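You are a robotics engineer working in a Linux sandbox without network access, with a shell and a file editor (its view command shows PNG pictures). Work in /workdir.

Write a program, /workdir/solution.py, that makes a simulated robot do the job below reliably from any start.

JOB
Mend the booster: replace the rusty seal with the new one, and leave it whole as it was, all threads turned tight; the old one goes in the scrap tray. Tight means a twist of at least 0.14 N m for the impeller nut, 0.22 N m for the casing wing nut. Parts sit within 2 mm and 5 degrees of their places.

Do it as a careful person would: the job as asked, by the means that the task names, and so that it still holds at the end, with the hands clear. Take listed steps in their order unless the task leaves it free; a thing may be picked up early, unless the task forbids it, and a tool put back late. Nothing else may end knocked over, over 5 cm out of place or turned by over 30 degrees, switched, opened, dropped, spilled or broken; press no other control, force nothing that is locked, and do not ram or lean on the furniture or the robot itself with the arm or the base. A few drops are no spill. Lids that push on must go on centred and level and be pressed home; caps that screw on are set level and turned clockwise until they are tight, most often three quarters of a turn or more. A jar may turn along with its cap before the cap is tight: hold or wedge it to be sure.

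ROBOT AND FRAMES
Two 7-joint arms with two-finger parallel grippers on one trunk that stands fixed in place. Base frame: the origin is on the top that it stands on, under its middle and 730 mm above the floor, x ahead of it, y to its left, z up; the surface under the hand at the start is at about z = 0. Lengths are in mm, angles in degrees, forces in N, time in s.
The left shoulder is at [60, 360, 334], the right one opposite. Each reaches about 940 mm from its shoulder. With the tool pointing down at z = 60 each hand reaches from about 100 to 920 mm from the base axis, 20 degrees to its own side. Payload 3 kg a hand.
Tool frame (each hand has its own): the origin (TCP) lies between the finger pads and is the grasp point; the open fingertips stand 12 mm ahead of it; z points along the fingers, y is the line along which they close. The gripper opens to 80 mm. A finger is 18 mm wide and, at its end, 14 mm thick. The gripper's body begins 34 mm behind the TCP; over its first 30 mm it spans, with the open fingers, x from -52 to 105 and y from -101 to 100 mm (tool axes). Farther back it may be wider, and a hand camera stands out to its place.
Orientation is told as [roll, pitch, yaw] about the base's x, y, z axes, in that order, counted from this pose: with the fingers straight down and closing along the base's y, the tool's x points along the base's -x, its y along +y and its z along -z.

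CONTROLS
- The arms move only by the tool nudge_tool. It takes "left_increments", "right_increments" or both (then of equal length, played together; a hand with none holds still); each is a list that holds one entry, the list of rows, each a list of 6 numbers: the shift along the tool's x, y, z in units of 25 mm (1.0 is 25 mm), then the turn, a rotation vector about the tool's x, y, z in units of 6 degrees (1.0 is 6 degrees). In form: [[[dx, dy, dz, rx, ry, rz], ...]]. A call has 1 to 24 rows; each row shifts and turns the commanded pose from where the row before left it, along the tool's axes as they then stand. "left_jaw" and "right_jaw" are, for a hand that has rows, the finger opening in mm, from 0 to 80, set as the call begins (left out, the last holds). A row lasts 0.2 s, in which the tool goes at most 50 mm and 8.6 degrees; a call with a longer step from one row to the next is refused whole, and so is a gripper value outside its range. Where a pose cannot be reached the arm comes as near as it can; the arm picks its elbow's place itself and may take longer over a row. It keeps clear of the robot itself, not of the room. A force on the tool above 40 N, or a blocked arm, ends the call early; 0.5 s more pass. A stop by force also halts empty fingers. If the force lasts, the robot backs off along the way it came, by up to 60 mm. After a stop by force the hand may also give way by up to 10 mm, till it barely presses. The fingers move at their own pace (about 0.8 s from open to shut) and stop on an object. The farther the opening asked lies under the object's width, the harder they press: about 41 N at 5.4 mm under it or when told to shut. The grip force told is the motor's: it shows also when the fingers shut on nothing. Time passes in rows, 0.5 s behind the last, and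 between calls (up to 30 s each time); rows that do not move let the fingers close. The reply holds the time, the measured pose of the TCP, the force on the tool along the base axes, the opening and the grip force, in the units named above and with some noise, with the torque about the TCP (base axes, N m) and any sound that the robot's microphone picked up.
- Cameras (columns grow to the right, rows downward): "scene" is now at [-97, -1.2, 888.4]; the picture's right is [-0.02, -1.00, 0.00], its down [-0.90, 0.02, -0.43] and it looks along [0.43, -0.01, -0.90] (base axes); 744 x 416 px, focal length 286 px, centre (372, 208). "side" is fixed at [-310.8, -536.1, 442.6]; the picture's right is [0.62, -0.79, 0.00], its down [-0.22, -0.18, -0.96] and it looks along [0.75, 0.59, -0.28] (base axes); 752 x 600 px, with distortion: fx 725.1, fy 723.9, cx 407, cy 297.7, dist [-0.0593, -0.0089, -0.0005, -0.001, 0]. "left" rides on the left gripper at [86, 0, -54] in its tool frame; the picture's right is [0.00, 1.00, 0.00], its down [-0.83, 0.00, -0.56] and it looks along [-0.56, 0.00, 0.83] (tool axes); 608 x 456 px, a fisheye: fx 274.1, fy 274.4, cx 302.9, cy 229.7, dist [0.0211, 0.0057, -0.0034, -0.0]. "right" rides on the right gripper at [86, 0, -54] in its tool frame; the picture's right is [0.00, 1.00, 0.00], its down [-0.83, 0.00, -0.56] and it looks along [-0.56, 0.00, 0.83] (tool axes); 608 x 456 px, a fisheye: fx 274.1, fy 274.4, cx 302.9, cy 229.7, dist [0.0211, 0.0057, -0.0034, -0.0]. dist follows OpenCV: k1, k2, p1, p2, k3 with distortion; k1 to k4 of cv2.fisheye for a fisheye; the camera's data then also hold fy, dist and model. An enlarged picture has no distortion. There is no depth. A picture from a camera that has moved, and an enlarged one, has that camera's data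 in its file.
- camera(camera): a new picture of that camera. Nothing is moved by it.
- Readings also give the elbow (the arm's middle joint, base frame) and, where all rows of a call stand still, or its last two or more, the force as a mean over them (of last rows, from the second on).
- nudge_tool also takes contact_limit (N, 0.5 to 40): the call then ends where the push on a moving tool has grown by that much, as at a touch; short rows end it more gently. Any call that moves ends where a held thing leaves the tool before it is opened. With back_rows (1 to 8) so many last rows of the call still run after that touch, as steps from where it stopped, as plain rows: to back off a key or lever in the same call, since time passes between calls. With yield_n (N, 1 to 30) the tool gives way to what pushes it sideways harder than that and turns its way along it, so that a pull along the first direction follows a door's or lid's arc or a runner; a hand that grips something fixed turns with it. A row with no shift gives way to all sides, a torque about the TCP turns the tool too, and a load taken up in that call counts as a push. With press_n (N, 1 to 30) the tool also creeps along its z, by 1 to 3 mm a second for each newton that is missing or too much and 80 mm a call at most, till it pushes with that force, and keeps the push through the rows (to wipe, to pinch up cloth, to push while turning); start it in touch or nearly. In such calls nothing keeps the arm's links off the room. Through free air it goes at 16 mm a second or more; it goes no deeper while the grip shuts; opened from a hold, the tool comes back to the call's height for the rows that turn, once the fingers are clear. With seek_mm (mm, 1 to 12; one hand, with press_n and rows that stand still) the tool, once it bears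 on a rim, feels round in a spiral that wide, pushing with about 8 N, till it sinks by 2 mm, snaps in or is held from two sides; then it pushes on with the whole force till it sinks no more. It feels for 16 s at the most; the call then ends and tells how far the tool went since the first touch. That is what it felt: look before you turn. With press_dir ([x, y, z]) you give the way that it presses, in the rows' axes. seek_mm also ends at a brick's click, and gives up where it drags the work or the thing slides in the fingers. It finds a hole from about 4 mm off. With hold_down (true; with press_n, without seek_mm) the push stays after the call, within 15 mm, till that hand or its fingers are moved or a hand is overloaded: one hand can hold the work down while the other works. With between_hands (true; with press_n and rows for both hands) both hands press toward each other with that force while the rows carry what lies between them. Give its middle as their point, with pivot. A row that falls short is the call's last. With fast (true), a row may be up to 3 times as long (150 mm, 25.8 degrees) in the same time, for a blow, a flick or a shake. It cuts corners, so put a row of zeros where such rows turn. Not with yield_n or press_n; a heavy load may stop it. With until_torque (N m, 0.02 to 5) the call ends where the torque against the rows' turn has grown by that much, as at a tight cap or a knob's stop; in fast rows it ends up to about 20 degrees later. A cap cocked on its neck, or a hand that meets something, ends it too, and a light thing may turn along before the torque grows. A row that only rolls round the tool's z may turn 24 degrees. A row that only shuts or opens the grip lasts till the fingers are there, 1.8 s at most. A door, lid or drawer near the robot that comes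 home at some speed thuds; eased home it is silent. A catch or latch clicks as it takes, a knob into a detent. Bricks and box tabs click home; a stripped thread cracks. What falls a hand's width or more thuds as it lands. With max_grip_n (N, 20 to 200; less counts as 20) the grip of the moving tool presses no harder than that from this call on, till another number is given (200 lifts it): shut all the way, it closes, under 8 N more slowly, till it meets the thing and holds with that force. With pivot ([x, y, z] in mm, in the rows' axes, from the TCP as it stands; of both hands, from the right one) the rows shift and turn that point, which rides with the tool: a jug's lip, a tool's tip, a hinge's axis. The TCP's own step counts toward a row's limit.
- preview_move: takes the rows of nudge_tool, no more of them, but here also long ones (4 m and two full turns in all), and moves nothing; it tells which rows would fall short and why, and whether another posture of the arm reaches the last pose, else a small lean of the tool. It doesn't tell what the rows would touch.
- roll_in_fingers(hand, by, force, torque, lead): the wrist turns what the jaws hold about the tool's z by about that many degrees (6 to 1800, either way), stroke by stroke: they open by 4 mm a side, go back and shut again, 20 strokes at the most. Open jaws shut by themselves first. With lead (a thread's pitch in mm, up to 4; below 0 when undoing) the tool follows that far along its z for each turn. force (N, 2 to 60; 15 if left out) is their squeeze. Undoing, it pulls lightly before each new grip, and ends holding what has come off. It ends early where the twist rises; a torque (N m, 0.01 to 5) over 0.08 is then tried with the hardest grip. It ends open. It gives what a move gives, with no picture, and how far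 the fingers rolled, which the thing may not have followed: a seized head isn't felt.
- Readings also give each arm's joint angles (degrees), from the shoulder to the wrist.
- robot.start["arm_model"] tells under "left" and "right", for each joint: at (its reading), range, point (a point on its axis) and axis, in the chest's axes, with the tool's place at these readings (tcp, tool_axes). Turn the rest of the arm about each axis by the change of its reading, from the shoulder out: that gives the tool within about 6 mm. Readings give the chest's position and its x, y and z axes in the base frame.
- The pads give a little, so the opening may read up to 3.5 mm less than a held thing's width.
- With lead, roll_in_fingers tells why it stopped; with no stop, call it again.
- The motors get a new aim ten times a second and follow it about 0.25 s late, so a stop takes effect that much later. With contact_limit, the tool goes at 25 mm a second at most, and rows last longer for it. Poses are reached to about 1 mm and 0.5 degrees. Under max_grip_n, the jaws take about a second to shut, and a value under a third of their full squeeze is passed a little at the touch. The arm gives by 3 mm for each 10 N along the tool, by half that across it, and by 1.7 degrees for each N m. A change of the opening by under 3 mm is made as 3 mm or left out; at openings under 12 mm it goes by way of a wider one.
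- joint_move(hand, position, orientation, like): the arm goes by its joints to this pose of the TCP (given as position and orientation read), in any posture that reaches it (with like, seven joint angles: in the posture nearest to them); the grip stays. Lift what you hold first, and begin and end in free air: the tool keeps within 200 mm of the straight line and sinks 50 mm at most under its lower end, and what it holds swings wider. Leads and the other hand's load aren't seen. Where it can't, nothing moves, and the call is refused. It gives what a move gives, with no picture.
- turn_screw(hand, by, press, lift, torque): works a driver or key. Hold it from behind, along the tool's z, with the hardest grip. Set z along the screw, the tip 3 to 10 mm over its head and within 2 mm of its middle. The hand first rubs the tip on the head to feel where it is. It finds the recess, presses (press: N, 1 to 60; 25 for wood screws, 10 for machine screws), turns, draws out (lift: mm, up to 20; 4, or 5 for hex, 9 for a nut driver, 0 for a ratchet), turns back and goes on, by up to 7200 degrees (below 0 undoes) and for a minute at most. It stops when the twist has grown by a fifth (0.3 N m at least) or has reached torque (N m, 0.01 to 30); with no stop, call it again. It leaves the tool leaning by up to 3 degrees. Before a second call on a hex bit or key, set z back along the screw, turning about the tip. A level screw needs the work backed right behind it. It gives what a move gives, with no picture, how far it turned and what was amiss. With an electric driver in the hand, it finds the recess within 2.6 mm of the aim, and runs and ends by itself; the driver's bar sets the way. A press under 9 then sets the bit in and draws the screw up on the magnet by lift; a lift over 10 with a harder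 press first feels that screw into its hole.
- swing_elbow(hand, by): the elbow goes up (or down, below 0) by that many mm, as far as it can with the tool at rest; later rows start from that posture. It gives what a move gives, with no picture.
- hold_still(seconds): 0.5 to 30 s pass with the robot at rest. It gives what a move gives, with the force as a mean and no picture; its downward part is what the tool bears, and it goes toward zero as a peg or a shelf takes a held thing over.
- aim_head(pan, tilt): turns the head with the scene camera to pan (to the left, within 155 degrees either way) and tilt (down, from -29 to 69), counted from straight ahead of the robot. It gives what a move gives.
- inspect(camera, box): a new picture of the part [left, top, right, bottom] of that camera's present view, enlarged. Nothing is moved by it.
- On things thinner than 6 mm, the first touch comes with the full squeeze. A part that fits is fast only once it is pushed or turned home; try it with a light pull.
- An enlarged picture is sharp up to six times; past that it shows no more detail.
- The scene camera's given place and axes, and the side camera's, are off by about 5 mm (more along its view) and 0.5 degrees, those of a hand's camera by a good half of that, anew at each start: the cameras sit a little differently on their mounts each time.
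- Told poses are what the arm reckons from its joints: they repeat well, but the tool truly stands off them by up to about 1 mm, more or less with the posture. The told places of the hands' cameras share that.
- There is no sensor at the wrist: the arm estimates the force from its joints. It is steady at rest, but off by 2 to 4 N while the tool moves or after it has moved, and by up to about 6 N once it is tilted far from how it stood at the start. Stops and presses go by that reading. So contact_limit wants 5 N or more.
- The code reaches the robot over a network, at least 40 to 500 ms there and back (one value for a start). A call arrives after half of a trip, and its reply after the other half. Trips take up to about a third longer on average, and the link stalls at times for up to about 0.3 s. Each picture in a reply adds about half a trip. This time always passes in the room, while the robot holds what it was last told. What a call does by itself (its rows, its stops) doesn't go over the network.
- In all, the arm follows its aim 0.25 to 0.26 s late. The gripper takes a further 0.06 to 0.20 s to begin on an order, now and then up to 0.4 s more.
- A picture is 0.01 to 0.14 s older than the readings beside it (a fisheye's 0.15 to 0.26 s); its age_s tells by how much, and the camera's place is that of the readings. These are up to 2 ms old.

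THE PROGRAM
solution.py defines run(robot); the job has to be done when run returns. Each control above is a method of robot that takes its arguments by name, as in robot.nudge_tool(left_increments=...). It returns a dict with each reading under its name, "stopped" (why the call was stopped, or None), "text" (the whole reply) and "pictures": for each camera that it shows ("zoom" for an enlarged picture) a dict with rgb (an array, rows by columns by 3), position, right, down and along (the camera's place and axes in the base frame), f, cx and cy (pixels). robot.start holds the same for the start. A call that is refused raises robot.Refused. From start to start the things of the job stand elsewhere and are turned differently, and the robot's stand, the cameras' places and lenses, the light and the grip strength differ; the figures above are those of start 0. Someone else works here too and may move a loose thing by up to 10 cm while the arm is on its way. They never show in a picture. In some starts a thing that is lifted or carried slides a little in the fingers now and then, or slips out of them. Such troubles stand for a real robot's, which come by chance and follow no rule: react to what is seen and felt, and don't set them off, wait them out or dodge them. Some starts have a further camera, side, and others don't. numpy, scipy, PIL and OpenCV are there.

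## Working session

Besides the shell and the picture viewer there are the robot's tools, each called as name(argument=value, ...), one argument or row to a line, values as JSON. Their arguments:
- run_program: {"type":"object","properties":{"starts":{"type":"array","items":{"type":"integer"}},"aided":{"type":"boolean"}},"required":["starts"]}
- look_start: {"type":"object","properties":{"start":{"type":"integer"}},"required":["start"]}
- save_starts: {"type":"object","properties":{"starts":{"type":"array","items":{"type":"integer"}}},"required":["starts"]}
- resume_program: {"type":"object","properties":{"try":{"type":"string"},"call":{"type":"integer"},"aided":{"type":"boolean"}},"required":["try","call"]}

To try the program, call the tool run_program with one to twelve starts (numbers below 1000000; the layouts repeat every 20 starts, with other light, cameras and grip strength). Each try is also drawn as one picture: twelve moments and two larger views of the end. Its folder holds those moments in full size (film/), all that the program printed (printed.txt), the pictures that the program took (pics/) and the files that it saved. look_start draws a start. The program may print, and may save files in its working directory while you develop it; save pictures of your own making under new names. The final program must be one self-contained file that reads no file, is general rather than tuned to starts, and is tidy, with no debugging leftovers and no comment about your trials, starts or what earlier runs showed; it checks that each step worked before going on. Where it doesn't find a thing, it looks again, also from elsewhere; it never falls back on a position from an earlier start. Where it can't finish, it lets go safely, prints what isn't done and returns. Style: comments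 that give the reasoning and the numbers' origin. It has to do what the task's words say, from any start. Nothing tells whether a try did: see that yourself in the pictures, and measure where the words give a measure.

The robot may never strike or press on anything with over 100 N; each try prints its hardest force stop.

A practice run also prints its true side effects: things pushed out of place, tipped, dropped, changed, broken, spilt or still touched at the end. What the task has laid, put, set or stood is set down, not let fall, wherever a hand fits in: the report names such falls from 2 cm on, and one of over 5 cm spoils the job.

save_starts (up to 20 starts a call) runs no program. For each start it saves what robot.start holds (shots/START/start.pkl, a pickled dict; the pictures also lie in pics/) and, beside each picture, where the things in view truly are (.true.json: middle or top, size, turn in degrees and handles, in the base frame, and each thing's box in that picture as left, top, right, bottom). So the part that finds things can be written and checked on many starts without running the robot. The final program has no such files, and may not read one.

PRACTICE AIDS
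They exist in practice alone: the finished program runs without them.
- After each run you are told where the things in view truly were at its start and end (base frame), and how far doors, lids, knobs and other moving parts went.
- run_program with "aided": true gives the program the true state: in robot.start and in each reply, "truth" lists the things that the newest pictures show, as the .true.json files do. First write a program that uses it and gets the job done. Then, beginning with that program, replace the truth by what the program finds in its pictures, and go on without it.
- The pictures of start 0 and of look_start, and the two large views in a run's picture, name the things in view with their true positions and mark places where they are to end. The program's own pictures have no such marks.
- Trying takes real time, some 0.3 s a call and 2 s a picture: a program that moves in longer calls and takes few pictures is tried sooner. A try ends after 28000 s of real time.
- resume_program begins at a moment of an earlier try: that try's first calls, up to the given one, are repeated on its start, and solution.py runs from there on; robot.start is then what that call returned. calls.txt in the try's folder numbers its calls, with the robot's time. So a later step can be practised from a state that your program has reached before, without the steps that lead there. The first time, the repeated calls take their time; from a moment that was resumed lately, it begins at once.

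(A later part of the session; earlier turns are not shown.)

```bash
cd /workdir && cat src/70_hand.py
```

```text
# ------------------------------------------------------------------ finding and handling

SEEN = 0.55  # share of an outline on edges from which a part counts as found
LEANS = (0, 12, 24, 35, -12, -24, 40)


def grip_height(part, lean):
    """With a lean the fingertips' corner dips, and so does the camera's, at (105, -57) in tool axes."""
    sin, cos = math.sin(math.radians(lean)), math.cos(math.radians(lean))
    return max(part.grip + 9.5 * abs(sin), 105 * sin - 57 * cos + 3)


class Hand:
    """Finds, takes and sets down parts with the right arm.

    `hold` is the held part's foot in the tool's axes, then the part's yaw less the hand's, and the
    lean at which the part hangs upright.
    """

    def __init__(self, robot):
        self.robot = robot
        self.arm = Arm(robot, 'right')
        self.camera = HandCamera(robot, self.arm)
        self.bench = Bench(self.arm.shoulder)
        self.held = self.hold = None

    # -- moving

    def move(self, *targets, **options):
        """As Arm.go, with an eye on the held part: without it the fingers shut further."""
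        arrived, part = self.arm.go(*targets, **options), self.held
        if part and self.arm.opening < part.width - 3:
            self.held, part.where = None, upright(self.arm.position)
            raise Mishap(f'the {part.name} slipped out of the fingers')
        return arrived

    def rise(self):
        if self.arm.aim[2] < TRAVEL - 5 and not self.move(aloft(self.arm.aim)):
            raise Mishap(f'the arm was stopped as it rose ({self.arm.stop})')

    def travel(self, target, jaw=None):
        arm = self.arm
        self.rise()
        arm.untwist()
        way = self.way(aloft(target), hand_boxes(max(arm.opening, jaw or 0), self.held), self.bench.cloud())
        if way is None:
            raise Mishap('the hand finds no free way')
        if not self.move(*way, target, rest=1, jaw=jaw):
            raise Mishap(f'the arm was stopped on its way ({arm.stop})')
        arm.trim(0.6)

    def way(self, target, boxes, cloud):
        """Up, across and down along the fingers; by way of the pump, or over the leaflet, if need be."""
        start, end = aloft(self.arm.aim), aloft(target)
        over_pump = pose(self.bench.pump, TRAVEL, (start[3] + end[3]) / 2)
        least = min(0, self.bench.clearance([start], boxes, cloud) - 1)
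        for z, stops in itertools.product((0, 290, 350), ([], [over_pump])):
            corners = [pose(there, max(there[2], z), *there[3:]) for there in (start, *stops, end)]
            across = map(self.arm.unfolded, between(start, corners, 40, 7.5))
            way = [start, *across, end, target]
            if self.bench.clearance(between(start, way, 20, 12), boxes, cloud) > least and self.arm.can_reach(*way):
                return way
        return None

    def choose(self, targets, boxes, cloud, margin):
        """The first of the poses that the hand can get to with that much room to spare, or None."""
        for target in targets:
            if (self.arm.span(target) >= FOLDED + 3 and self.bench.clearance([target], boxes, cloud) >= margin
                    and self.way(target, boxes, cloud)):
                return target
        return None

    def yaws(self, point, phase=0.0, period=15.0, best=None):
        """The hand's yaws over a point that equal `phase`; first those near `best`, or easy for the wrist."""
        middle = self.arm.middle_yaw(point)
        yaws = middle + wrap(phase - middle, period) + np.arange(-360, 361, period)
        best = middle if best is None else best
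        return sorted(yaws[abs(yaws - middle) <= 150], key=lambda yaw: abs(yaw - best))

    def hover(self, point):
        """Go where the camera sees a point of the bench, as nearly over it as can be."""
        places = [point[:2] + (self.bench.pump[:2] - point[:2]) * share for share in (0, 0.25, 0.5, 0.75, 1)]
        # The camera looks back under the hand, so it should be on the side away from the pump.
        outward = bearing(point, self.bench.pump)
        targets = (pose(place, TRAVEL, yaw) for place in places
                   for yaw in sorted(self.yaws(place, period=30), key=lambda yaw: abs(wrap(yaw - outward)))[:6])
        target = self.choose(targets, hand_boxes(self.arm.opening, self.held), self.bench.cloud(), MARGIN)
        if target is None:
            raise Trouble('there is no free place to look from')
        self.travel(target)

    # -- finding

    def sight(self, part, guess, reach, turn):
        """Look closely for a part near a guess, from where the hand is. Returns its pose or None."""
        view = self.camera.look(guess[:3] + [0, 0, part.height / 2], part.radius + reach + 10)
        where, share = fit(view, part, guess, grid(reach, 0.5), 0.5, turn)
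        return where if share >= SEEN else None

    def scan(self, part, middle):
        """Look for a part within 110 of a place. That picture is coarse, so each likeness is checked."""
        self.hover(middle)
        view = self.camera.look(middle[:3], part.radius + 120)
        shifts = grid(110, 1.8)
        known = [other.where for other in PARTS if other is not part and other.where is not None]
        for _ in range(3):
            for where in known:
                shifts = shifts[np.linalg.norm(middle[:2] + shifts[:, :2] - where[:2], axis=1) > 18]
            likeness, share = fit(view, part, middle, shifts, 1.8, 180)
            where = self.sight(part, likeness, 5, 15) if share > SEEN else None
            if where is not None:
                return where
            known = [likeness]
        return None

    def find(self, part):
        """Look where the part was last seen, and then ever farther round that place."""
        last = part.where
        self.hover(last)
        where = self.sight(part, upright(last, 0, last[3]), 15, 30)
        for offset in sorted(grid(690, 115), key=np.linalg.norm):
            middle = upright(last[:3] + offset, 0, last[3])
            if where is None and self.bench.holds(middle):
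                where = self.scan(part, middle)
        if where is None:
            raise Trouble(f"the {part.name} isn't to be seen standing anywhere")
        part.where = where

    def find_tray(self):
        """Look where the tray was, and then round that place."""
        last = self.bench.tray
        for offset in sorted(grid(150, 100), key=np.linalg.norm):
            self.hover(last[:3] + offset)
            score, where = spot_tray(self.camera.look(last[:3] + offset, 190), last[:3] + offset, 130)
            if score > 0.5:
                self.bench.tray = where
                return
        raise Trouble("the scrap tray isn't to be seen")

    # -- taking

    def grips(self, part, leans):
        """Poses for taking a part off the bench. Held as it was set down, it goes back turned as it was."""
        where, best = part.where, None if part.home is None else part.home[3]
        skews = (0, -9, 9, -18, 18, -27, 27) if part.side else (0,)  # wings have 29 of play in the fingers
        for lean, skew in itertools.product(leans, skews):
            for yaw in self.yaws(where, where[3] + skew, part.period or 5, best):
                yield pose(where, where[2] + grip_height(part, lean), yaw, lean)

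    def choose_grip(self, part, cloud):
        """Upright if possible. The boxes and balls err on the big side, so at a pinch 2 mm will do."""
        for leans, margin in (([0], ROOMY), (LEANS, MARGIN), (LEANS, 2)):
            target = self.choose(self.grips(part, leans), hand_boxes(part.jaw), cloud, margin)
            if target is not None:
                return target
        raise Trouble(f'the hand has no room to take the {part.name}')

    def grasp(self, part, target):
        """Come down round a part whose place is known, and shut. True if it is in the fingers."""
        arm = self.arm
        if not (arm.settle(backed(target, min(part.height, 25) + FINGERTIP + 3 - min(part.grip, 15)))
                and arm.go(target, step=3, contact_limit=8)):
            return False
        arm.jaws(0)
        if abs(arm.opening - part.width) > 2:
            arm.jaws(part.jaw)
            return False
        hand = arm.measured()
        offset = (part.where[:3] - hand[:3]) @ tool_axes(*hand[3:])
        self.hold = np.array([offset[0], 0.0, offset[2], part.where[3] - hand[3], hand[4]])
        self.held, part.where = part, None
        return True

    def take(self, part):
        """Take a part off the bench, with the hand upright.

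        From a cramped place it is first fetched out with a leaning hand. It may be moved at any
        time, so the hand looks again on its way down.
        """
        for _ in range(7):
            self.find(part)
            target = self.choose_grip(part, self.bench.cloud(part))
            if target[4]:
                self.reserve(part, target[4])
            elif part.home is None:
                part.home = target
            self.travel(backed(target, 50), jaw=part.jaw)
            where = self.sight(part, part.where, 4, 10)
            if where is None:
                continue
            target[:2], target[3] = where[:2], target[3] + wrap(where[3] - part.where[3], 180)
            part.where = where
            if self.grasp(part, target):
                if not target[4]:
                    return
                self.park()
        raise Trouble(f"the {part.name} couldn't be taken")

    # -- holding

    def carried(self):
        """Where the held part should be."""
        hand = self.arm.measured()
        foot = hand[:3] + tool_axes(*hand[3:]) @ self.hold[:3]
        return upright(foot, foot[2], hand[3] + self.hold[3])

    def bring(self, where, yaw, tilt=0.0):
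        """The hand's pose that puts the held part's foot at `where`."""
        lean = self.hold[4] + tilt
        return np.array([*(where[:3] - tool_axes(yaw, lean) @ self.hold[:3]), yaw, lean])

    def slide(self):
        """How far the held part's outline lies from where it should, in mm across the camera's view."""
        part, expected = self.held, self.carried()
        view = self.camera.look(expected[:3] + [0, 0, part.grip * 0.6], part.radius + 12)
        ahead, closing, up = spin(self.arm.aim[3]).T
        # Between the pads it can shift, swing about their line, and turn about its own axis.
        swing = np.array([*np.cross(closing, -part.grip * up) * math.radians(1), 0, *closing[:2]])
        strokes = outline_at(view, part, expected)
        starts = [expected + swing * tilt + [0, 0, 0, turn, 0, 0] for tilt in (-8, 0, 8)
                  for turn in (range(-30, 31, 6) if part.side else (0,))]
        best = search(view, strokes, starts, grid(5, 0.5) @ [ahead, up, up], 0.4)[0][1]
        freedom = [[*ahead, 0, 0, 0], [*closing * 0.5, 0, 0, 0], [*up, 0, 0, 0], swing * 3,
                   [0, 0, 0, 3 if part.period else 0, 0, 0]]
        where, share = refine(view, strokes, best, freedom)
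        expected[3] = where[3]
        found, due = (view.project(placed(strokes, there).mean(1)) for there in (where, expected))
        return where, share, np.sqrt(((found - due) ** 2).sum(1).mean()) / view.scale(where[:3])

    # -- setting down

    def set_down(self, target):
        """Lower the held part till it touches, with the hand near that pose; let go and draw back."""
        self.travel(backed(target, 25))
        if self.move(target + [0, 0, 6, 0, 0], step=3, contact_limit=8):
            self.move(target - [0, 0, 4, 0, 0], step=1, contact_limit=6)
        foot = self.carried()
        self.release(upright(foot, 0, foot[3]))

    def release(self, where):
        part, self.held = self.held, None
        part.where = where
        self.arm.jaws(part.jaw)
        self.arm.go(backed(self.arm.aim, 30), step=15)
        self.arm.rebase()

    def is_bare(self, spot, radius):
        """True if nothing over 4 mm wide lies there; the cracks between the planks are narrower."""
        view = self.camera.look(spot, radius + 10)
        x, y = np.meshgrid(*[np.arange(-radius, radius, 1.5)] * 2)
        wood = sample(view.paint('wood'), view.project(spot + np.dstack([x, y, 0 * x])))
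        other = (wood < 0.5) & (np.hypot(x, y) < radius)
        return cv2.erode(other.astype(np.uint8), np.ones((3, 3), np.uint8)).sum() < 6

    def suits(self, part, home, lean, cloud):
        """True if the part can be set down there with that lean, and taken again with none."""
        boxes, leaning = hand_boxes(part.jaw, part), pose(home, grip_height(part, lean), home[3], lean)
        return (self.bench.clearance([home, leaning], boxes, cloud) >= ROOMY and not self.bench.hinders(part, home)
                and all(self.choose([there], boxes, cloud, 0) is not None for there in ([home, leaning] if lean else [home])))

    def homes(self, part, lean=0.0):
        """Poses for setting a part aside, at places 40 or more apart."""
        cloud, found = self.bench.cloud(part, homes=True), []
        for spot in self.bench.free_spots(part):
            for yaw in self.yaws(spot, period=10)[:24]:
                home = pose(spot, part.grip, yaw)
                if all(gap(home, other) >= 40 for other in found) and self.suits(part, home, lean, cloud):
                    found.append(home)
                    yield home

    def reserve(self, part, lean=0.0):
        """See that a part's home is bare wood, or else find it another."""
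        planned = part.home is not None and self.suits(part, part.home, lean, self.bench.cloud(part))
        for home in itertools.chain([part.home] if planned else [], self.homes(part, lean)):
            self.hover(home)
            if self.is_bare(np.append(home[:2], 0), part.radius + 15):
                part.home = home
                return
        raise Trouble(f'there is no free place for the {part.name}')

    def park(self):
        part = self.held
        if part.home is None:
            self.reserve(part)
        self.set_down(self.bring(upright(part.home), part.home[3]))
```

```bash
cd /workdir && cat src/80_job.py
```

```text
# ------------------------------------------------------------------ the job

PUSH = 28.0  # a push fit takes up to 25 N; the robot stops at 40
GIVE = 0.3  # mm that the arm yields along the tool for each N
LOWEST = 102.0  # for the TCP over the shaft: below it the camera's bracket meets a stud
TRAY_FLOOR = 4.0
TURNS = 5.5  # that a nut runs freely; both threads have about six
DOUBT = 0.4  # N m: the twist's reading scatters by 0.1, and this is four times that
SHUT = (4, 0, 0)  # a twirl's wait for the fingers: 0.8 s


class Job(Hand):
    """The work on the pump."""

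    # -- getting to know the bench

    def survey(self):
        """With both arms out of the way, the head camera shows roughly where everything is."""
        left, bench = Arm(self.robot, 'left'), self.bench
        left.go(pose(left.aim, max(left.aim[2], 400), 0), pose((430, 380), 650, 0))
        self.arm.go(pose(self.arm.aim, max(self.arm.aim[2], 400), 0), pose((470, -400), 480, 0), jaw=80)
        self.robot.aim_head(pan=0, tilt=64)
        head = View(self.robot.camera(camera='scene')['pictures']['scene'])
        head.learn_wood()
        bench.pump, bench.leaflet, bench.tray = spot_pump(head)[1], spot_leaflet(head)[1], spot_tray(head)[1]
        bench.walls, NEW_SEAL.where = spot_walls(head), spot_seal(head)[1]

    def measure_pump(self):
        """Views all round the pump give its place and the hand camera's mounting error together."""
        bench, views = self.bench, []
        self.arm.go(pose(bench.pump, 400, 45), pose(bench.pump, 260, 90), rest=1)
        self.camera.learn_wood()
        view = self.camera.look(bench.pump[:3] + [0, 0, 135], 100)
        starts = [upright(bench.pump, 0, yaw) for yaw in range(-12, 13, 3)]
        rough = search(view, closed_pump(), starts, grid(35, 1), 1.0)[0][1]
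        for shift, z, yaw in (((0, 0), 178, 90), ((0, 0), 178, 0), ((0, 0), 178, 180),
                              ((0, 55), 190, 90), ((-45, -15), 215, 90), ((45, -15), 215, 90)):
            if not self.arm.go(pose(rough[:2] + shift, z, yaw), rest=1):
                raise Trouble(f'the arm was stopped over the pump ({self.arm.stop})')
            views.append(self.camera.look(rough[:3] + [0, 0, 137], 85))
        self.camera.error, pump, shares = calibrate(views, closed_pump(), rough)
        if np.median(shares) < SEEN:
            raise Trouble("the pump couldn't be measured")
        # The head camera's error shifts all that it saw alike.
        for where in (bench.leaflet, bench.tray, NEW_SEAL.where):
            where[:2] += pump[:2] - bench.pump[:2]
        bench.pump = pump
        for part in STACK + [OLD_SEAL]:
            part.where = self.seat(part)

    def share_bench(self, seal):
        """Plan where the parts will stand, so that the hand keeps its room at the new seal and the tray.

        The casing takes most room, so it gets the first place that leaves some for all the others.
        """
        self.find(seal)
        stripped = self.bench.cloud(*PARTS)
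        seal.pickup, OLD_SEAL.home = self.choose_grip(seal, stripped), self.choose_tray_pose(OLD_SEAL, stripped)
        leans = {part: 0.0 for part in STACK[::-1] if part is not CASING}
        if seal.pickup[4]:
            leans = {seal: seal.pickup[4], **leans}
        for CASING.home in self.homes(CASING):
            for part, lean in leans.items():
                part.home = next(self.homes(part, lean), None)
                if part.home is None:
                    break
            else:
                return
            for part in leans:
                part.home = None
        raise Trouble('there is no room on the bench for the parts')

    def seat(self, part):
        pump = self.bench.pump
        return upright(pump[:3] + spin(pump[3]) @ [0, part.side, 0], part.seat, pump[3])

    def work_yaw(self, part):
        """The studs must pass beside the hand's body; with the casing, the camera must see both lugs."""
        return self.bench.pump[3] + (0 if part is CASING else 90)

    def on_pump(self, part):
        """Look whether a part is on its shaft or stud, and note its height and yaw there."""
        seat = self.seat(part)
        above = pose(seat, max(SHAFT_TOP, part.seat + part.height) + 32, self.work_yaw(part))
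        if gap(self.arm.aim, seat) < 3 and self.arm.aim[2] > above[2] - 8:
            self.arm.go(above, rest=1, jaw=part.jaw)
        else:
            self.travel(above, jaw=part.jaw)
        view = self.camera.look(seat[:3] + [0, 0, part.height], part.radius + 22)
        lifts = np.outer(np.arange(-2, STUD_TOP - part.seat, 0.5), [0, 0, 1])
        where, share = fit(view, part, seat, lifts, 0.5, 180 if part.pitch else 0)
        if share < 0.45:  # less than on the bench, as the shaft hides some of it
            return False
        # The picture tells heights to about a millimetre; the finer check is by touch.
        part.where = upright(seat, where[2] if where[2] > part.seat + 2.5 else part.seat, where[3])
        return True

    def is_seated(self, part):
        return self.on_pump(part) and part.where[2] == part.seat

    # -- nuts

    def grip_nut(self, nut, offset):
        """Grip a nut on its thread, with the wrist about `offset` degrees from the middle of its range."""
        yaw = self.arm.middle_yaw(nut.where) + offset
        target = pose(nut.where, nut.where[2] + nut.grip, yaw + wrap(nut.where[3] - yaw, nut.period))
        self.arm.go(backed(target, 30))
        if not self.grasp(nut, target):
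            raise Mishap(f"the {nut.name} couldn't be gripped")

    def stroke(self, nut, turn, **options):
        """Shut the fingers and turn, following the thread."""
        wait = [SHUT] if self.arm.opening > nut.width + 4 else []
        return self.arm.twirl(*wait, (math.ceil(abs(turn) / 23), turn, nut.pitch * turn / 360), (1, 0, 0),
                              jaw=0, **options)

    def regrip(self, nut, foot, turn):
        """Open, and roll the hand back round a nut whose foot is at that height."""
        arm = self.arm
        target = pose(self.seat(nut), max(foot, nut.seat) + nut.grip, arm.aim[3])
        lift = 5 if nut.side else 0  # for the fingers' shanks to pass over the casing's inlet
        shift = arm.rows([target + [0, 0, lift, 0, 0]])
        arm.aim, arm.aim_axes = target + [0, 0, lift, 0, 0], tool_axes(target[3])
        if not arm.twirl((3, 0, 0), (math.ceil(abs(turn) / 23), turn, 0), (2, 0, -lift),
                         jaw=nut.jaw, lead_in=shift):
            self.release(upright(target, foot))
            raise Mishap(f'the fingers were stopped at the {nut.name}')
        arm.trim(0.6)

    def is_fast(self):
        """A light pull. The arm gives some 3 mm for 10 N, so on a threaded nut the hand stays behind."""
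        before = self.arm.position[2]
        self.arm.twirl((2, 0, 3.5), (1, 0, 0))
        return self.arm.position[2] - before < 2.2

    def unscrew(self, nut):
        """Half a turn brings wings and flats back as they stood, so that is the length of a stroke."""
        foot, end = nut.where[2], self.arm.middle_yaw(nut.where) + 90
        self.grip_nut(nut, -30)
        for _ in range(24):
            turn = end - self.arm.aim[3]
            self.stroke(nut, turn)
            foot += 0.85 * nut.pitch * turn / 360  # the nut lags in the fingers
            if foot > nut.seat + 3.8 * nut.pitch and not self.is_fast():
                return
            self.regrip(nut, foot, -180)
        self.release(self.seat(nut))
        raise Trouble(f"the {nut.name} doesn't come off")

    def start_thread(self, nut):
        """Set the held nut on its thread and turn it till it takes. Returns how far it has turned."""
        arm = self.arm
        turn = arm.middle_yaw(self.seat(nut)) - 90 - arm.aim[3]
        for _ in range(3):
            self.lower(nut.seat + 3 * nut.pitch, 6)
            self.stroke(nut, turn)
            if self.is_fast():
                return -turn
            arm.twirl((math.ceil(-turn / 23), -turn, 0))
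        raise Mishap(f"the {nut.name} doesn't take its thread")

    def drive(self, nut, free, twist):
        """Turn the held nut down, fast for the `free` degrees and then in steps, till that twist is felt.

        The robot's own torque stop is set off by a fast stroke's noise, so it serves only as a guard.
        """
        arm, foot = self.arm, self.carried()[2]
        end = arm.middle_yaw(self.seat(nut)) - 90
        for _ in range(150):
            if arm.aim[3] < end + 2:
                self.regrip(nut, foot, 180)
            before = arm.aim[3]
            self.stroke(nut, -min(max(free, 8), before - end), until_torque=0.7)
            free -= before - arm.aim[3]
            foot -= nut.pitch * (before - arm.aim[3]) / 360
            # The impeller nut's flats force the fingers apart at about 0.45 N m, and then turn no more.
            if arm.twist > twist or arm.opening > nut.width + 1.2:
                break
        else:
            self.release(self.seat(nut))
            raise Trouble(f"the {nut.name} doesn't get tight")
        self.release(self.seat(nut))
        if not self.is_seated(nut):
            raise Mishap(f'the {nut.name} binds before it is down')

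    def tighten(self, nut):
        if not self.is_seated(nut):
            raise Trouble(f"the {nut.name} isn't on its seat")
        self.grip_nut(nut, 40)
        self.drive(nut, 0, nut.tight + DOUBT)

    # -- taking apart

    def take_off(self, part):
        """Take a part that `on_pump` has just seen off its shaft or stud."""
        if part.pitch:
            self.unscrew(part)
            return
        if not self.grasp(part, pose(part.where, part.where[2] + part.grip, self.arm.aim[3])):
            raise Mishap(f"the {part.name} couldn't be gripped")
        if not self.move(self.arm.raised(STUD_TOP + 3 - self.carried()[2]), step=4):
            self.release(self.carried())
            raise Mishap(f"the {part.name} doesn't come off")

    def remove(self, part):
        """Get a part off the pump and standing on the bench."""
        self.reserve(part)
        if self.on_pump(part):
            self.take_off(part)
            self.park()
            return
        self.find(part)
        if self.bench.hinders(part, part.where):
            self.take(part)
            self.park()

    def tray_poses(self, part):
        """Poses for setting a part on the tray's floor; close to the shoulder the hand has to lean."""
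        tray = self.bench.tray
        for lean in (0, 12, 20, 28):
            dip = part.radius * math.sin(math.radians(lean))  # of its rim, from which it rocks upright
            for shift in sorted(grid(30, 10), key=np.linalg.norm):
                spot = tray[:3] + spin(tray[3]) @ shift + [0, 0, TRAY_FLOOR + dip]
                yield from (backed(pose(spot, spot[2], yaw, lean), part.grip) for yaw in self.yaws(spot, tray[3]))

    def choose_tray_pose(self, part, cloud):
        target = self.choose(self.tray_poses(part), hand_boxes(part.jaw, part), cloud, 4)
        if target is None:
            raise Trouble('the hand has no room at the scrap tray')
        return target

    def scrap(self, part):
        """Stand the old seal in the tray, and see that it is there."""
        if self.on_pump(part):
            self.take_off(part)
        else:
            self.take(part)
        self.find_tray()
        self.set_down(self.choose_tray_pose(part, self.bench.cloud()))
        self.find_tray()
        where = self.sight(part, upright(self.bench.tray, TRAY_FLOOR), 42, 0)
        if where is None:
            raise Mishap(f"the {part.name} isn't to be seen in the tray")
        part.where = where

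    # -- putting together

    def present(self, part):
        """Fetch a part and hold it squarely, 3 over the studs' tips."""
        over = upright(self.seat(part), STUD_TOP + 3, self.bench.pump[3])
        self.take(part)
        yaw = self.work_yaw(part)
        if part is CASING:  # it has to face as it did
            yaw = self.yaws(over, over[3] - self.hold[3], 360)[0]
        elif part.pitch:  # for a long first stroke
            yaw = self.arm.middle_yaw(over) + 140
        self.travel(self.bring(over + [0, 0, 5, 0, 0, 0], yaw))
        where, share, slide = self.slide()
        if share < 0.45 or slide > 1.3:
            raise Mishap(f'the {part.name} has slid in the fingers')
        self.arm.settle(self.bring(over, yaw))

    def lower(self, depth, force):
        """Slide the held part down to that height of its foot. Returns how far short it stops."""
        self.move(self.arm.raised(depth - self.carried()[2] - GIVE * force), step=1.5, contact_limit=force)
        return self.carried()[2] - depth

    def press_home(self, part, force):
        """Push on a part's top with the fingertips. Returns how far over its seat it then stands."""
        arm = self.arm
        above = pose(self.seat(part), *arm.aim[2:4])
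        arm.go(above, rest=2, jaw=16)  # the shaft is 12 thick
        touch = part.seat + part.height + FINGERTIP
        arm.go(pose(above, touch - GIVE * force, above[3]), step=1.5, rest=2, contact_limit=force + 2)
        short = arm.position[2] - touch
        arm.go(above, step=10)
        arm.rebase()
        return short

    def push_on(self, part):
        """Slide the held part down its shaft or studs, and press it home if it is a tight fit."""
        depth = max(part.seat, LOWEST + GIVE * PUSH - part.grip)
        if self.lower(depth, 7) > 1 and self.carried()[2] < SHAFT_TOP - 3:  # else it stands on the tip
            self.lower(depth, PUSH)
        short = self.carried()[2] - part.seat
        if short > part.guided:
            raise Mishap(f"the {part.name} doesn't go on")
        self.release(self.carried())
        for force in (PUSH, PUSH + 4, PUSH + 8):
            if short > 0.9:
                short = self.press_home(part, force)
        if short > 1.5 or not self.is_seated(part):  # of the 2 mm allowed, 0.5 is left to the measurement
            raise Mishap(f"the {part.name} doesn't go home")

    def install(self, part):
        if part.where[2] > 50 and self.on_pump(part):  # left askew by the last try
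            self.remove(part)
        self.present(part)
        if part.pitch:
            free = 360 * TURNS - self.start_thread(part)
            # One wing nut alone would tilt the casing, so the first is only run up snug for now.
            self.drive(part, free, DOUBT if part is RIGHT_NUT else part.tight + DOUBT)
        else:
            self.push_on(part)
        part.home = part.pickup = None

    # -- the whole

    def empty_hand(self):
        if self.held:
            self.move(self.arm.raised(max(STUD_TOP + 3 - self.carried()[2], 0)), step=4)
            self.park()

    def persist(self, step, part):
        """Do a step; after a mishap set down what is in the hand and begin it again."""
        for _ in range(5):
            try:
                self.empty_hand()
                step(part)
                return
            except Mishap as mishap:
                print(f'Trying again: {mishap}.')
                last = mishap
        raise Trouble(last)

    def plan(self):
        steps = [('find', self.share_bench, NEW_SEAL)]
        steps += [('take off', self.remove, part) for part in STACK]
        steps += [('scrap', self.scrap, OLD_SEAL)]
        steps += [('put on', self.install, part) for part in [NEW_SEAL] + STACK[::-1]]
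        return steps + [('tighten', self.tighten, nut) for nut in (RIGHT_NUT, LEFT_NUT)]

    def withdraw(self):
        """Set down whatever is still held, and lift the hand clear."""
        try:
            self.empty_hand()
        except Trouble as trouble:
            print(f'Not set aside: {trouble}.')
        if self.held:  # then on whatever lies under it
            self.arm.go(self.arm.raised(-self.carried()[2] - 3), step=3, contact_limit=8)
            if self.arm.stop != 'out of reach':
                self.release(self.carried())
        self.arm.go(aloft(self.arm.aim), pose(aloft(self.arm.aim), 330, self.arm.aim[3]))


def mend(job):
    steps = job.plan()
    try:
        job.survey()
        job.measure_pump()
        job.find_tray()
        while steps:
            job.persist(*steps[0][1:])
            steps.pop(0)
        print('The booster is mended.')
    except Trouble as trouble:
        print(f'Stopped: {trouble}. Not done: ' + ', '.join(f'{verb} the {part.name}' for verb, _, part in steps))
    job.withdraw()


def run(robot):
    mend(Job(robot))
```

```bash
cd /workdir && cat dev/mk.sh dev/full.py dev/devtools.py dev/spyjob.py dev/ed.py dev/off.py dev/sl.sh dev/ps.sh; ls dev; ls runs | tail -20
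```

```text
#!/bin/bash
# mk.sh test.py [state.pkl]
cd /workdir
{ cat src/*.py dev/devtools.py dev/spyjob.py
if [ -n "$2" ]; then python3 - "$2" <<'PY'
import sys,pickle,base64,zlib,numpy as np
s=pickle.load(open(sys.argv[1],'rb'))
s['lens']=dict(s['lens']); s['lens']['rgb']=np.zeros(np.shape(s['lens']['rgb'])[:2]+(3,),np.uint8)
print('STATE = %r'%base64.b64encode(zlib.compress(pickle.dumps(s))).decode())
PY
fi
cat $1; } > solution.py; python3 -m py_compile solution.py && python3 -m pyflakes solution.py 2>/dev/null | head
def run(robot):
    mend(dev_job(robot))


# ---- development only
import builtins, json, pickle
_log = open('log.txt', 'w')
def log(*a):
    builtins.print(*[np.round(x, 2) if isinstance(x, (np.ndarray, float)) else x for x in a], file=_log, flush=True)
np.set_printoptions(suppress=True, linewidth=200)
def extra(rep):
    return ' | '.join(l for l in rep['text'].split('\n') if not l.startswith(('time_s','left_','right_','chest ','head pan','left joints','right joints','stops so far','stopped in','hardest press')))
class Spy:
    def __init__(s, robot):
        s.r = robot; s.start = robot.start; s.Refused = robot.Refused; s.n = 0; s.truth = {}; s.note(robot.start); s.pics = []
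    def note(s, rep):
        seen = {}
        for t in rep.get('truth', []) or []: seen.setdefault(t['name'], []).append(t)
        s.truth.update(seen); s.seen = seen
    def __getattr__(s, name):
        def call(**kw):
            s.n += 1
            rep = getattr(s.r, name)(**kw)
            if rep.get('pictures'):
                s.note(rep)
                log('  #%d %s %s' % (s.n, name, kw.get('camera')))
                s.pics.append({'n': s.n, 'tag': getattr(Spy, 'tag', ''), 'truth': rep.get('truth'), 'cam': kw.get('camera'), 'box': kw.get('box'),
                               'read': {k: v for k, v in rep.items() if k.startswith(('left_', 'right_'))},
                               'pic': [{k: (np.asarray(v).tolist() if k != 'model' else v) for k, v in p.items() if k != 'rgb'} for p in rep['pictures'].values()][0]})
                json.dump(s.pics, open('pics.json', 'w'))
            elif name == 'preview_move':
                log('  #%d preview' % s.n, rep['text'][:300].replace('\n', ' | '))
            else:
                h = 'left' if 'left_increments' in kw or kw.get('hand') == 'left' else 'right'
                o = {k: v for k, v in kw.items() if 'incr' not in k}
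                log('  #%d t%.0f' % (s.n, rep['time_s']), name[:5], h[0], len(kw.get(h + '_increments', [[]])[0]), ' '.join('%s=%s' % (k.replace(h + '_', ''), v) for k, v in o.items()), rep[h + '_position'], rep[h + '_orientation'], 'F', rep[h + '_ft_force'], 'Mz', rep[h + '_moment'][2], 'op', rep[h + '_opening'], 'g', rep[h + '_gripper_force'], 'q', [round(q) for q in rep[h + '_joint angles']], 'el', [round(q) for q in rep[h + '_elbow']], (rep["stopped"] or "")[14:].replace("the force on the tool changed by as much as was asked","TOUCH").replace("the commanded pose","cmd").replace(" (right hand)","")[:150], extra(rep)[:250])
            return rep
        return call


# dev: log every fit against the truth, and fall back on the truth
TN = {'left wing nut': 'casing wing nut', 'right wing nut': 'casing wing nut', 'casing': 'blue booster casing', 'impeller nut': 'impeller nut',
      'impeller': 'closed pump impeller', 'spacer': 'white seal spacer', 'rusty seal': 'rusty seal', 'new seal': 'new seal'}
SPY = None; CHEAT = False
def true_where(part, near, seen=True):
    ts = (SPY.seen if seen else SPY.truth).get(TN[part.name], [])
    if not ts: return None
    t = min(ts, key=lambda t: gap(t['centre'], near))
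    yaw = t["yaw"] + (0 if "wing" in part.name else 90)
    c = np.array(t['centre'], float)
    if part.name == 'casing': c += spin(yaw) @ [11.3, 0, 0]
    return np.array([c[0], c[1], t['foot_top_z'][0], yaw, t.get('tilt', 0), 0])
def note_fit(kind, part, where, share, guess):
    t = true_where(part, guess)
    SPY.pics[-1].update(kind=kind, part=part.name, where=list(map(float, where)), guess=list(map(float, guess)), share=share, true=None if t is None else t.tolist(), error=list(map(float, JOB.camera.error)), wood=None if JOB.camera.wood is None else list(map(float, JOB.camera.wood)))
    json.dump(SPY.pics, open('pics.json', 'w'))
    log('FIT', kind, part.name, where, 'share %.2f' % share, 'guess', np.round(where - guess, 1), 'true', t)
    return t
_fit = fit
def fit(view, part, guess, shifts, step, turn):
    where, share = _fit(view, part, guess, shifts, step, turn)
    note_fit('pump' if shifts[:, 2].any() else 'fit%d' % round(np.abs(shifts).max()), part, where, share, guess)
    return where, share
_persist = Job.persist
def persist(self, step, part):
    log('STEP', step.__name__, part.name, SPY.n); save_state(self, 'state_%s_%s.pkl' % (step.__name__, part.name.replace(' ', '_')))
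    return _persist(self, step, part)
Job.persist = persist
def print(*a):
    builtins.print(*a); log('PRINT', *a)
_slide = Hand.slide
def slide(self):
    r = _slide(self)
    note_fit('held', self.held, r[0], r[1], self.carried()); log('SLIDE', r[2])
    return r
Hand.slide = slide
_is_bare = Hand.is_bare
def is_bare(self, spot, radius):
    r = _is_bare(self, spot, radius); SPY.pics[-1].update(kind='bare', where=list(map(float, spot)), radius=radius); json.dump(SPY.pics, open('pics.json', 'w')); log('BARE', spot, r); return r
Hand.is_bare = is_bare
_share = Job.share_bench
def share_bench(self, seal):
    _share(self, seal); log('HOMES', *[(p.name, p.home) for p in PARTS], seal.pickup)
Job.share_bench = share_bench
def dev_job(robot):
    global SPY, JOB
    SPY = Spy(robot); JOB = Job(SPY); return JOB
def save_state(job, name='state.pkl'):
    pickle.dump(dict(error=job.camera.error, wood=job.camera.wood, lens=dict(job.camera.lens, rgb=np.zeros(np.shape(job.camera.lens['rgb'])[:2] + (0,), np.uint8)), mount=job.camera.mount, offset=job.camera.offset, pump=job.bench.pump, tray=job.bench.tray, leaflet=job.bench.leaflet, walls=job.bench.walls,
                     parts=[(p.where, p.home) for p in PARTS], pickup=NEW_SEAL.pickup, aim=job.arm.aim, n=SPY.n, held=PARTS.index(job.held) if job.held else None, hold=job.hold), open(name, 'wb'))
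def load_job(robot):
    global SPY, JOB
    import base64, zlib
    s = pickle.loads(zlib.decompress(base64.b64decode(STATE)))
    SPY = Spy(robot)
    SPY.start = dict(robot.start, arm_model={'right': {'point': [[60, -360, 0]]}, 'left': {'point': [[60, 360, 0]]}}, pictures={'right': s['lens']})
    JOB = job = Job(SPY)
    c = job.camera; c.error, c.wood, c.mount, c.offset = s['error'], s['wood'], s['mount'], s['offset']
    b = job.bench; b.pump, b.tray, b.leaflet = s['pump'], s['tray'], s['leaflet']; b.walls = s.get('walls', s['pump'][:2] + [438, 600])
    for p, (w, h) in zip(PARTS, s['parts']): p.where, p.home = w, h
    NEW_SEAL.pickup = s.get('pickup')
    if s.get('held') is not None: job.held, job.hold = PARTS[s['held']], s['hold']
    for k, v in s.get('more', {}).items(): setattr(job, k, v)
    job.arm.aim = s['aim'].copy(); job.arm.rebase()
    return job
J='/workdir/src/80_job.py';H='/workdir/src/70_hand.py';P='/workdir/src/40_parts.py';A='/workdir/src/20_arm.py';V='/workdir/src/30_vision.py';B='/workdir/src/60_bench.py';C='/workdir/src/50_coarse.py'
def sub(f,a,b):
    s=open(f).read();assert s.count(a)==1,(f,a,s.count(a));open(f,'w').write(s.replace(a,b))
def cut(f,a,b,new):
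    s=open(f).read();i=s.index(a);j=s.index(b,i) if b else len(s);open(f,'w').write(s[:i]+new+s[j:])
# offline helpers
import sys,json,glob,os,math,numpy as np,cv2
src=''.join(open(f).read() for f in sorted(glob.glob('/workdir/src/*.py')))
exec(compile(src,'src','exec'),globals())
np.set_printoptions(suppress=True,linewidth=200,precision=2)
def loadpic(f):
    d=json.load(open(f[:-4]+'.json'));d['rgb']=cv2.imread(f)[:,:,::-1].copy();return d
def runpics(run):
    meta=json.load(open(f'/workdir/runs/{run}/pics.json'))
    fs=[f for f in sorted(glob.glob(f'/workdir/runs/{run}/pics/*.png'),key=lambda f:int(os.path.basename(f).split('_')[0])) if not os.path.basename(f).startswith('000')]
    assert len(fs)>=len(meta),(len(fs),len(meta))
    for m,f in zip(meta,fs[len(fs)-len(meta):]):
        m['file']=f
    return meta
def pic(m):
    d=dict(m['pic']);d['rgb']=cv2.imread(m['file'])[:,:,::-1].copy();return d
def tru(m,name): return [t for t in (m['truth'] or []) if name in t['name']]
def draw(view,strokes,half=None,out=600,weights=None):
    mid,n=view.outline(strokes)
    c=(mid.min(0)+mid.max(0))/2;half=half or (mid.max(0)-mid.min(0)).max()*0.62
    k=out/(2*half);M=np.array([[k,0,-k*(c[0]-half)],[0,k,-k*(c[1]-half)]])
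    im=cv2.warpAffine(view.rgb.astype(np.uint8)[:,:,::-1].copy(),M,(out,out),flags=cv2.INTER_CUBIC)
    for i,p in enumerate(mid@M[:,:2].T+M[:,2]):
        cv2.circle(im,(int(p[0]*16),int(p[1]*16)),20,(0,255,0) if weights is None or weights[i]>0 else (0,0,255),-1,cv2.LINE_AA,4)
    return im
def sheet(ims,n,out='/tmp/m1.png',labels=None):
    H=max(i.shape[0] for i in ims);W=max(i.shape[1] for i in ims);R=(len(ims)+n-1)//n
    M=np.zeros((R*H,n*W,3),np.uint8)
    for k,i in enumerate(ims):
        y,x=k//n*H,k%n*W;M[y:y+i.shape[0],x:x+i.shape[1]]=i
        if labels: cv2.putText(M,str(labels[k]),(x+3,y+14),0,0.5,(0,255,255),1)
    cv2.imwrite(out,M)
def tune(obs,build,p,reach=0.4):
    """obs: [(view,where)], build(p)->strokes"""
    p=np.array(p,float)
    for it in range(2):
        ms=[match(v,placed(build(p),w),max(reach*v.scale(w[:3]),1.5)) for v,w in obs]
        p0=p.copy()
        p=least_squares(lambda q:np.concatenate([(q-p0)*2]+[misfit(v,placed(build(q),w),m) for (v,w),m in zip(obs,ms)]),p,loss='soft_l1',f_scale=.5).x
    return p,np.mean([(m[2]>0).mean() for m in ms])
def T0(s):
    d={}
    for t in json.load(open(f'/workdir/shots/{s%20}/pics/000_scene.true.json'))['things']: d.setdefault(t['name'],t)
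    return d
def fits(pattern,part,kinds=None):
    out=[]
    for d in sorted(glob.glob('/workdir/runs/'+pattern)):
        if not os.path.exists(d+'/pics.json'): continue
        for m in runpics(os.path.basename(d)):
            if part in m.get('part','-') and (part!='impeller' or m['part']==part) and (kinds is None or m['kind'] in kinds):
                m['run']=os.path.basename(d);out.append(m)
    return out
def vw(m): return View(pic(m),np.array(m['error']),np.array(m['wood']))
def hough(obs,rs,zs,arc=180,top=12):
    from scipy.ndimage import maximum_filter
    A=np.zeros((len(rs),len(zs)))
    for v,w in obs:
        f=bearing(w,v.place)-w[3]
        for i,r in enumerate(rs):
            S=np.array([placed(circle(r,z,count=48,arc=(f-arc,f+arc)),w) for z in zs])
            mid,n=v.outline(S);a,b=v.contrast(mid,n,1.0);A[i]+=(a/(a+15)-.5*b/(b+15)).mean(1)
    A/=len(obs);pk=np.argwhere((A==maximum_filter(A,5)))
    pk=sorted(pk,key=lambda p:-A[tuple(p)])[:top]
    print(' '.join('(%.2f,%.2f)%.2f'%(rs[i],zs[j],A[i,j]) for i,j in pk))
#!/bin/bash
# short log: drop joints, orientation, previews
sed -E 's/ q \[[^]]*\] el \[[^]]*\]//; s/nudge r //; s/contact_limit/cl/; s/; cmd now lies on the row.s line, as far along as the tool got//' "$1" | grep -v -e 'inspect' -e 'every row is in reach' | cut -c1-${2:-170}
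export OMP_NUM_THREADS=1; cd /workdir; (python3 dev/plansim.py $1 0 1 2 3 4 5 6 7 8 9 > /tmp/a.txt 2>&1 &  python3 dev/plansim.py $1 10 11 12 13 14 15 16 17 18 19 > /tmp/b.txt 2>&1; wait); cat /tmp/a.txt /tmp/b.txt | cut -c1-230
base.py
devtools.py
ed.py
full.py
lay.py
mk.sh
mont.py
off.py
plansim.py
ps.sh
sl.sh
spyjob.py
t10.py
t11.py
t12.py
t13.py
t20.py
t21.py
t30.py
t31.py
t32.py
t33.py
t9.py
tw.py
028_start234
028_start235
028_start236
028_start238
029_start7
030_start2
031_start2
032_start2
033_start240
033_start241
033_start243
033_start244
033_start245
033_start247
033_start251
033_start252
033_start254
033_start255
033_start257
033_start259
```

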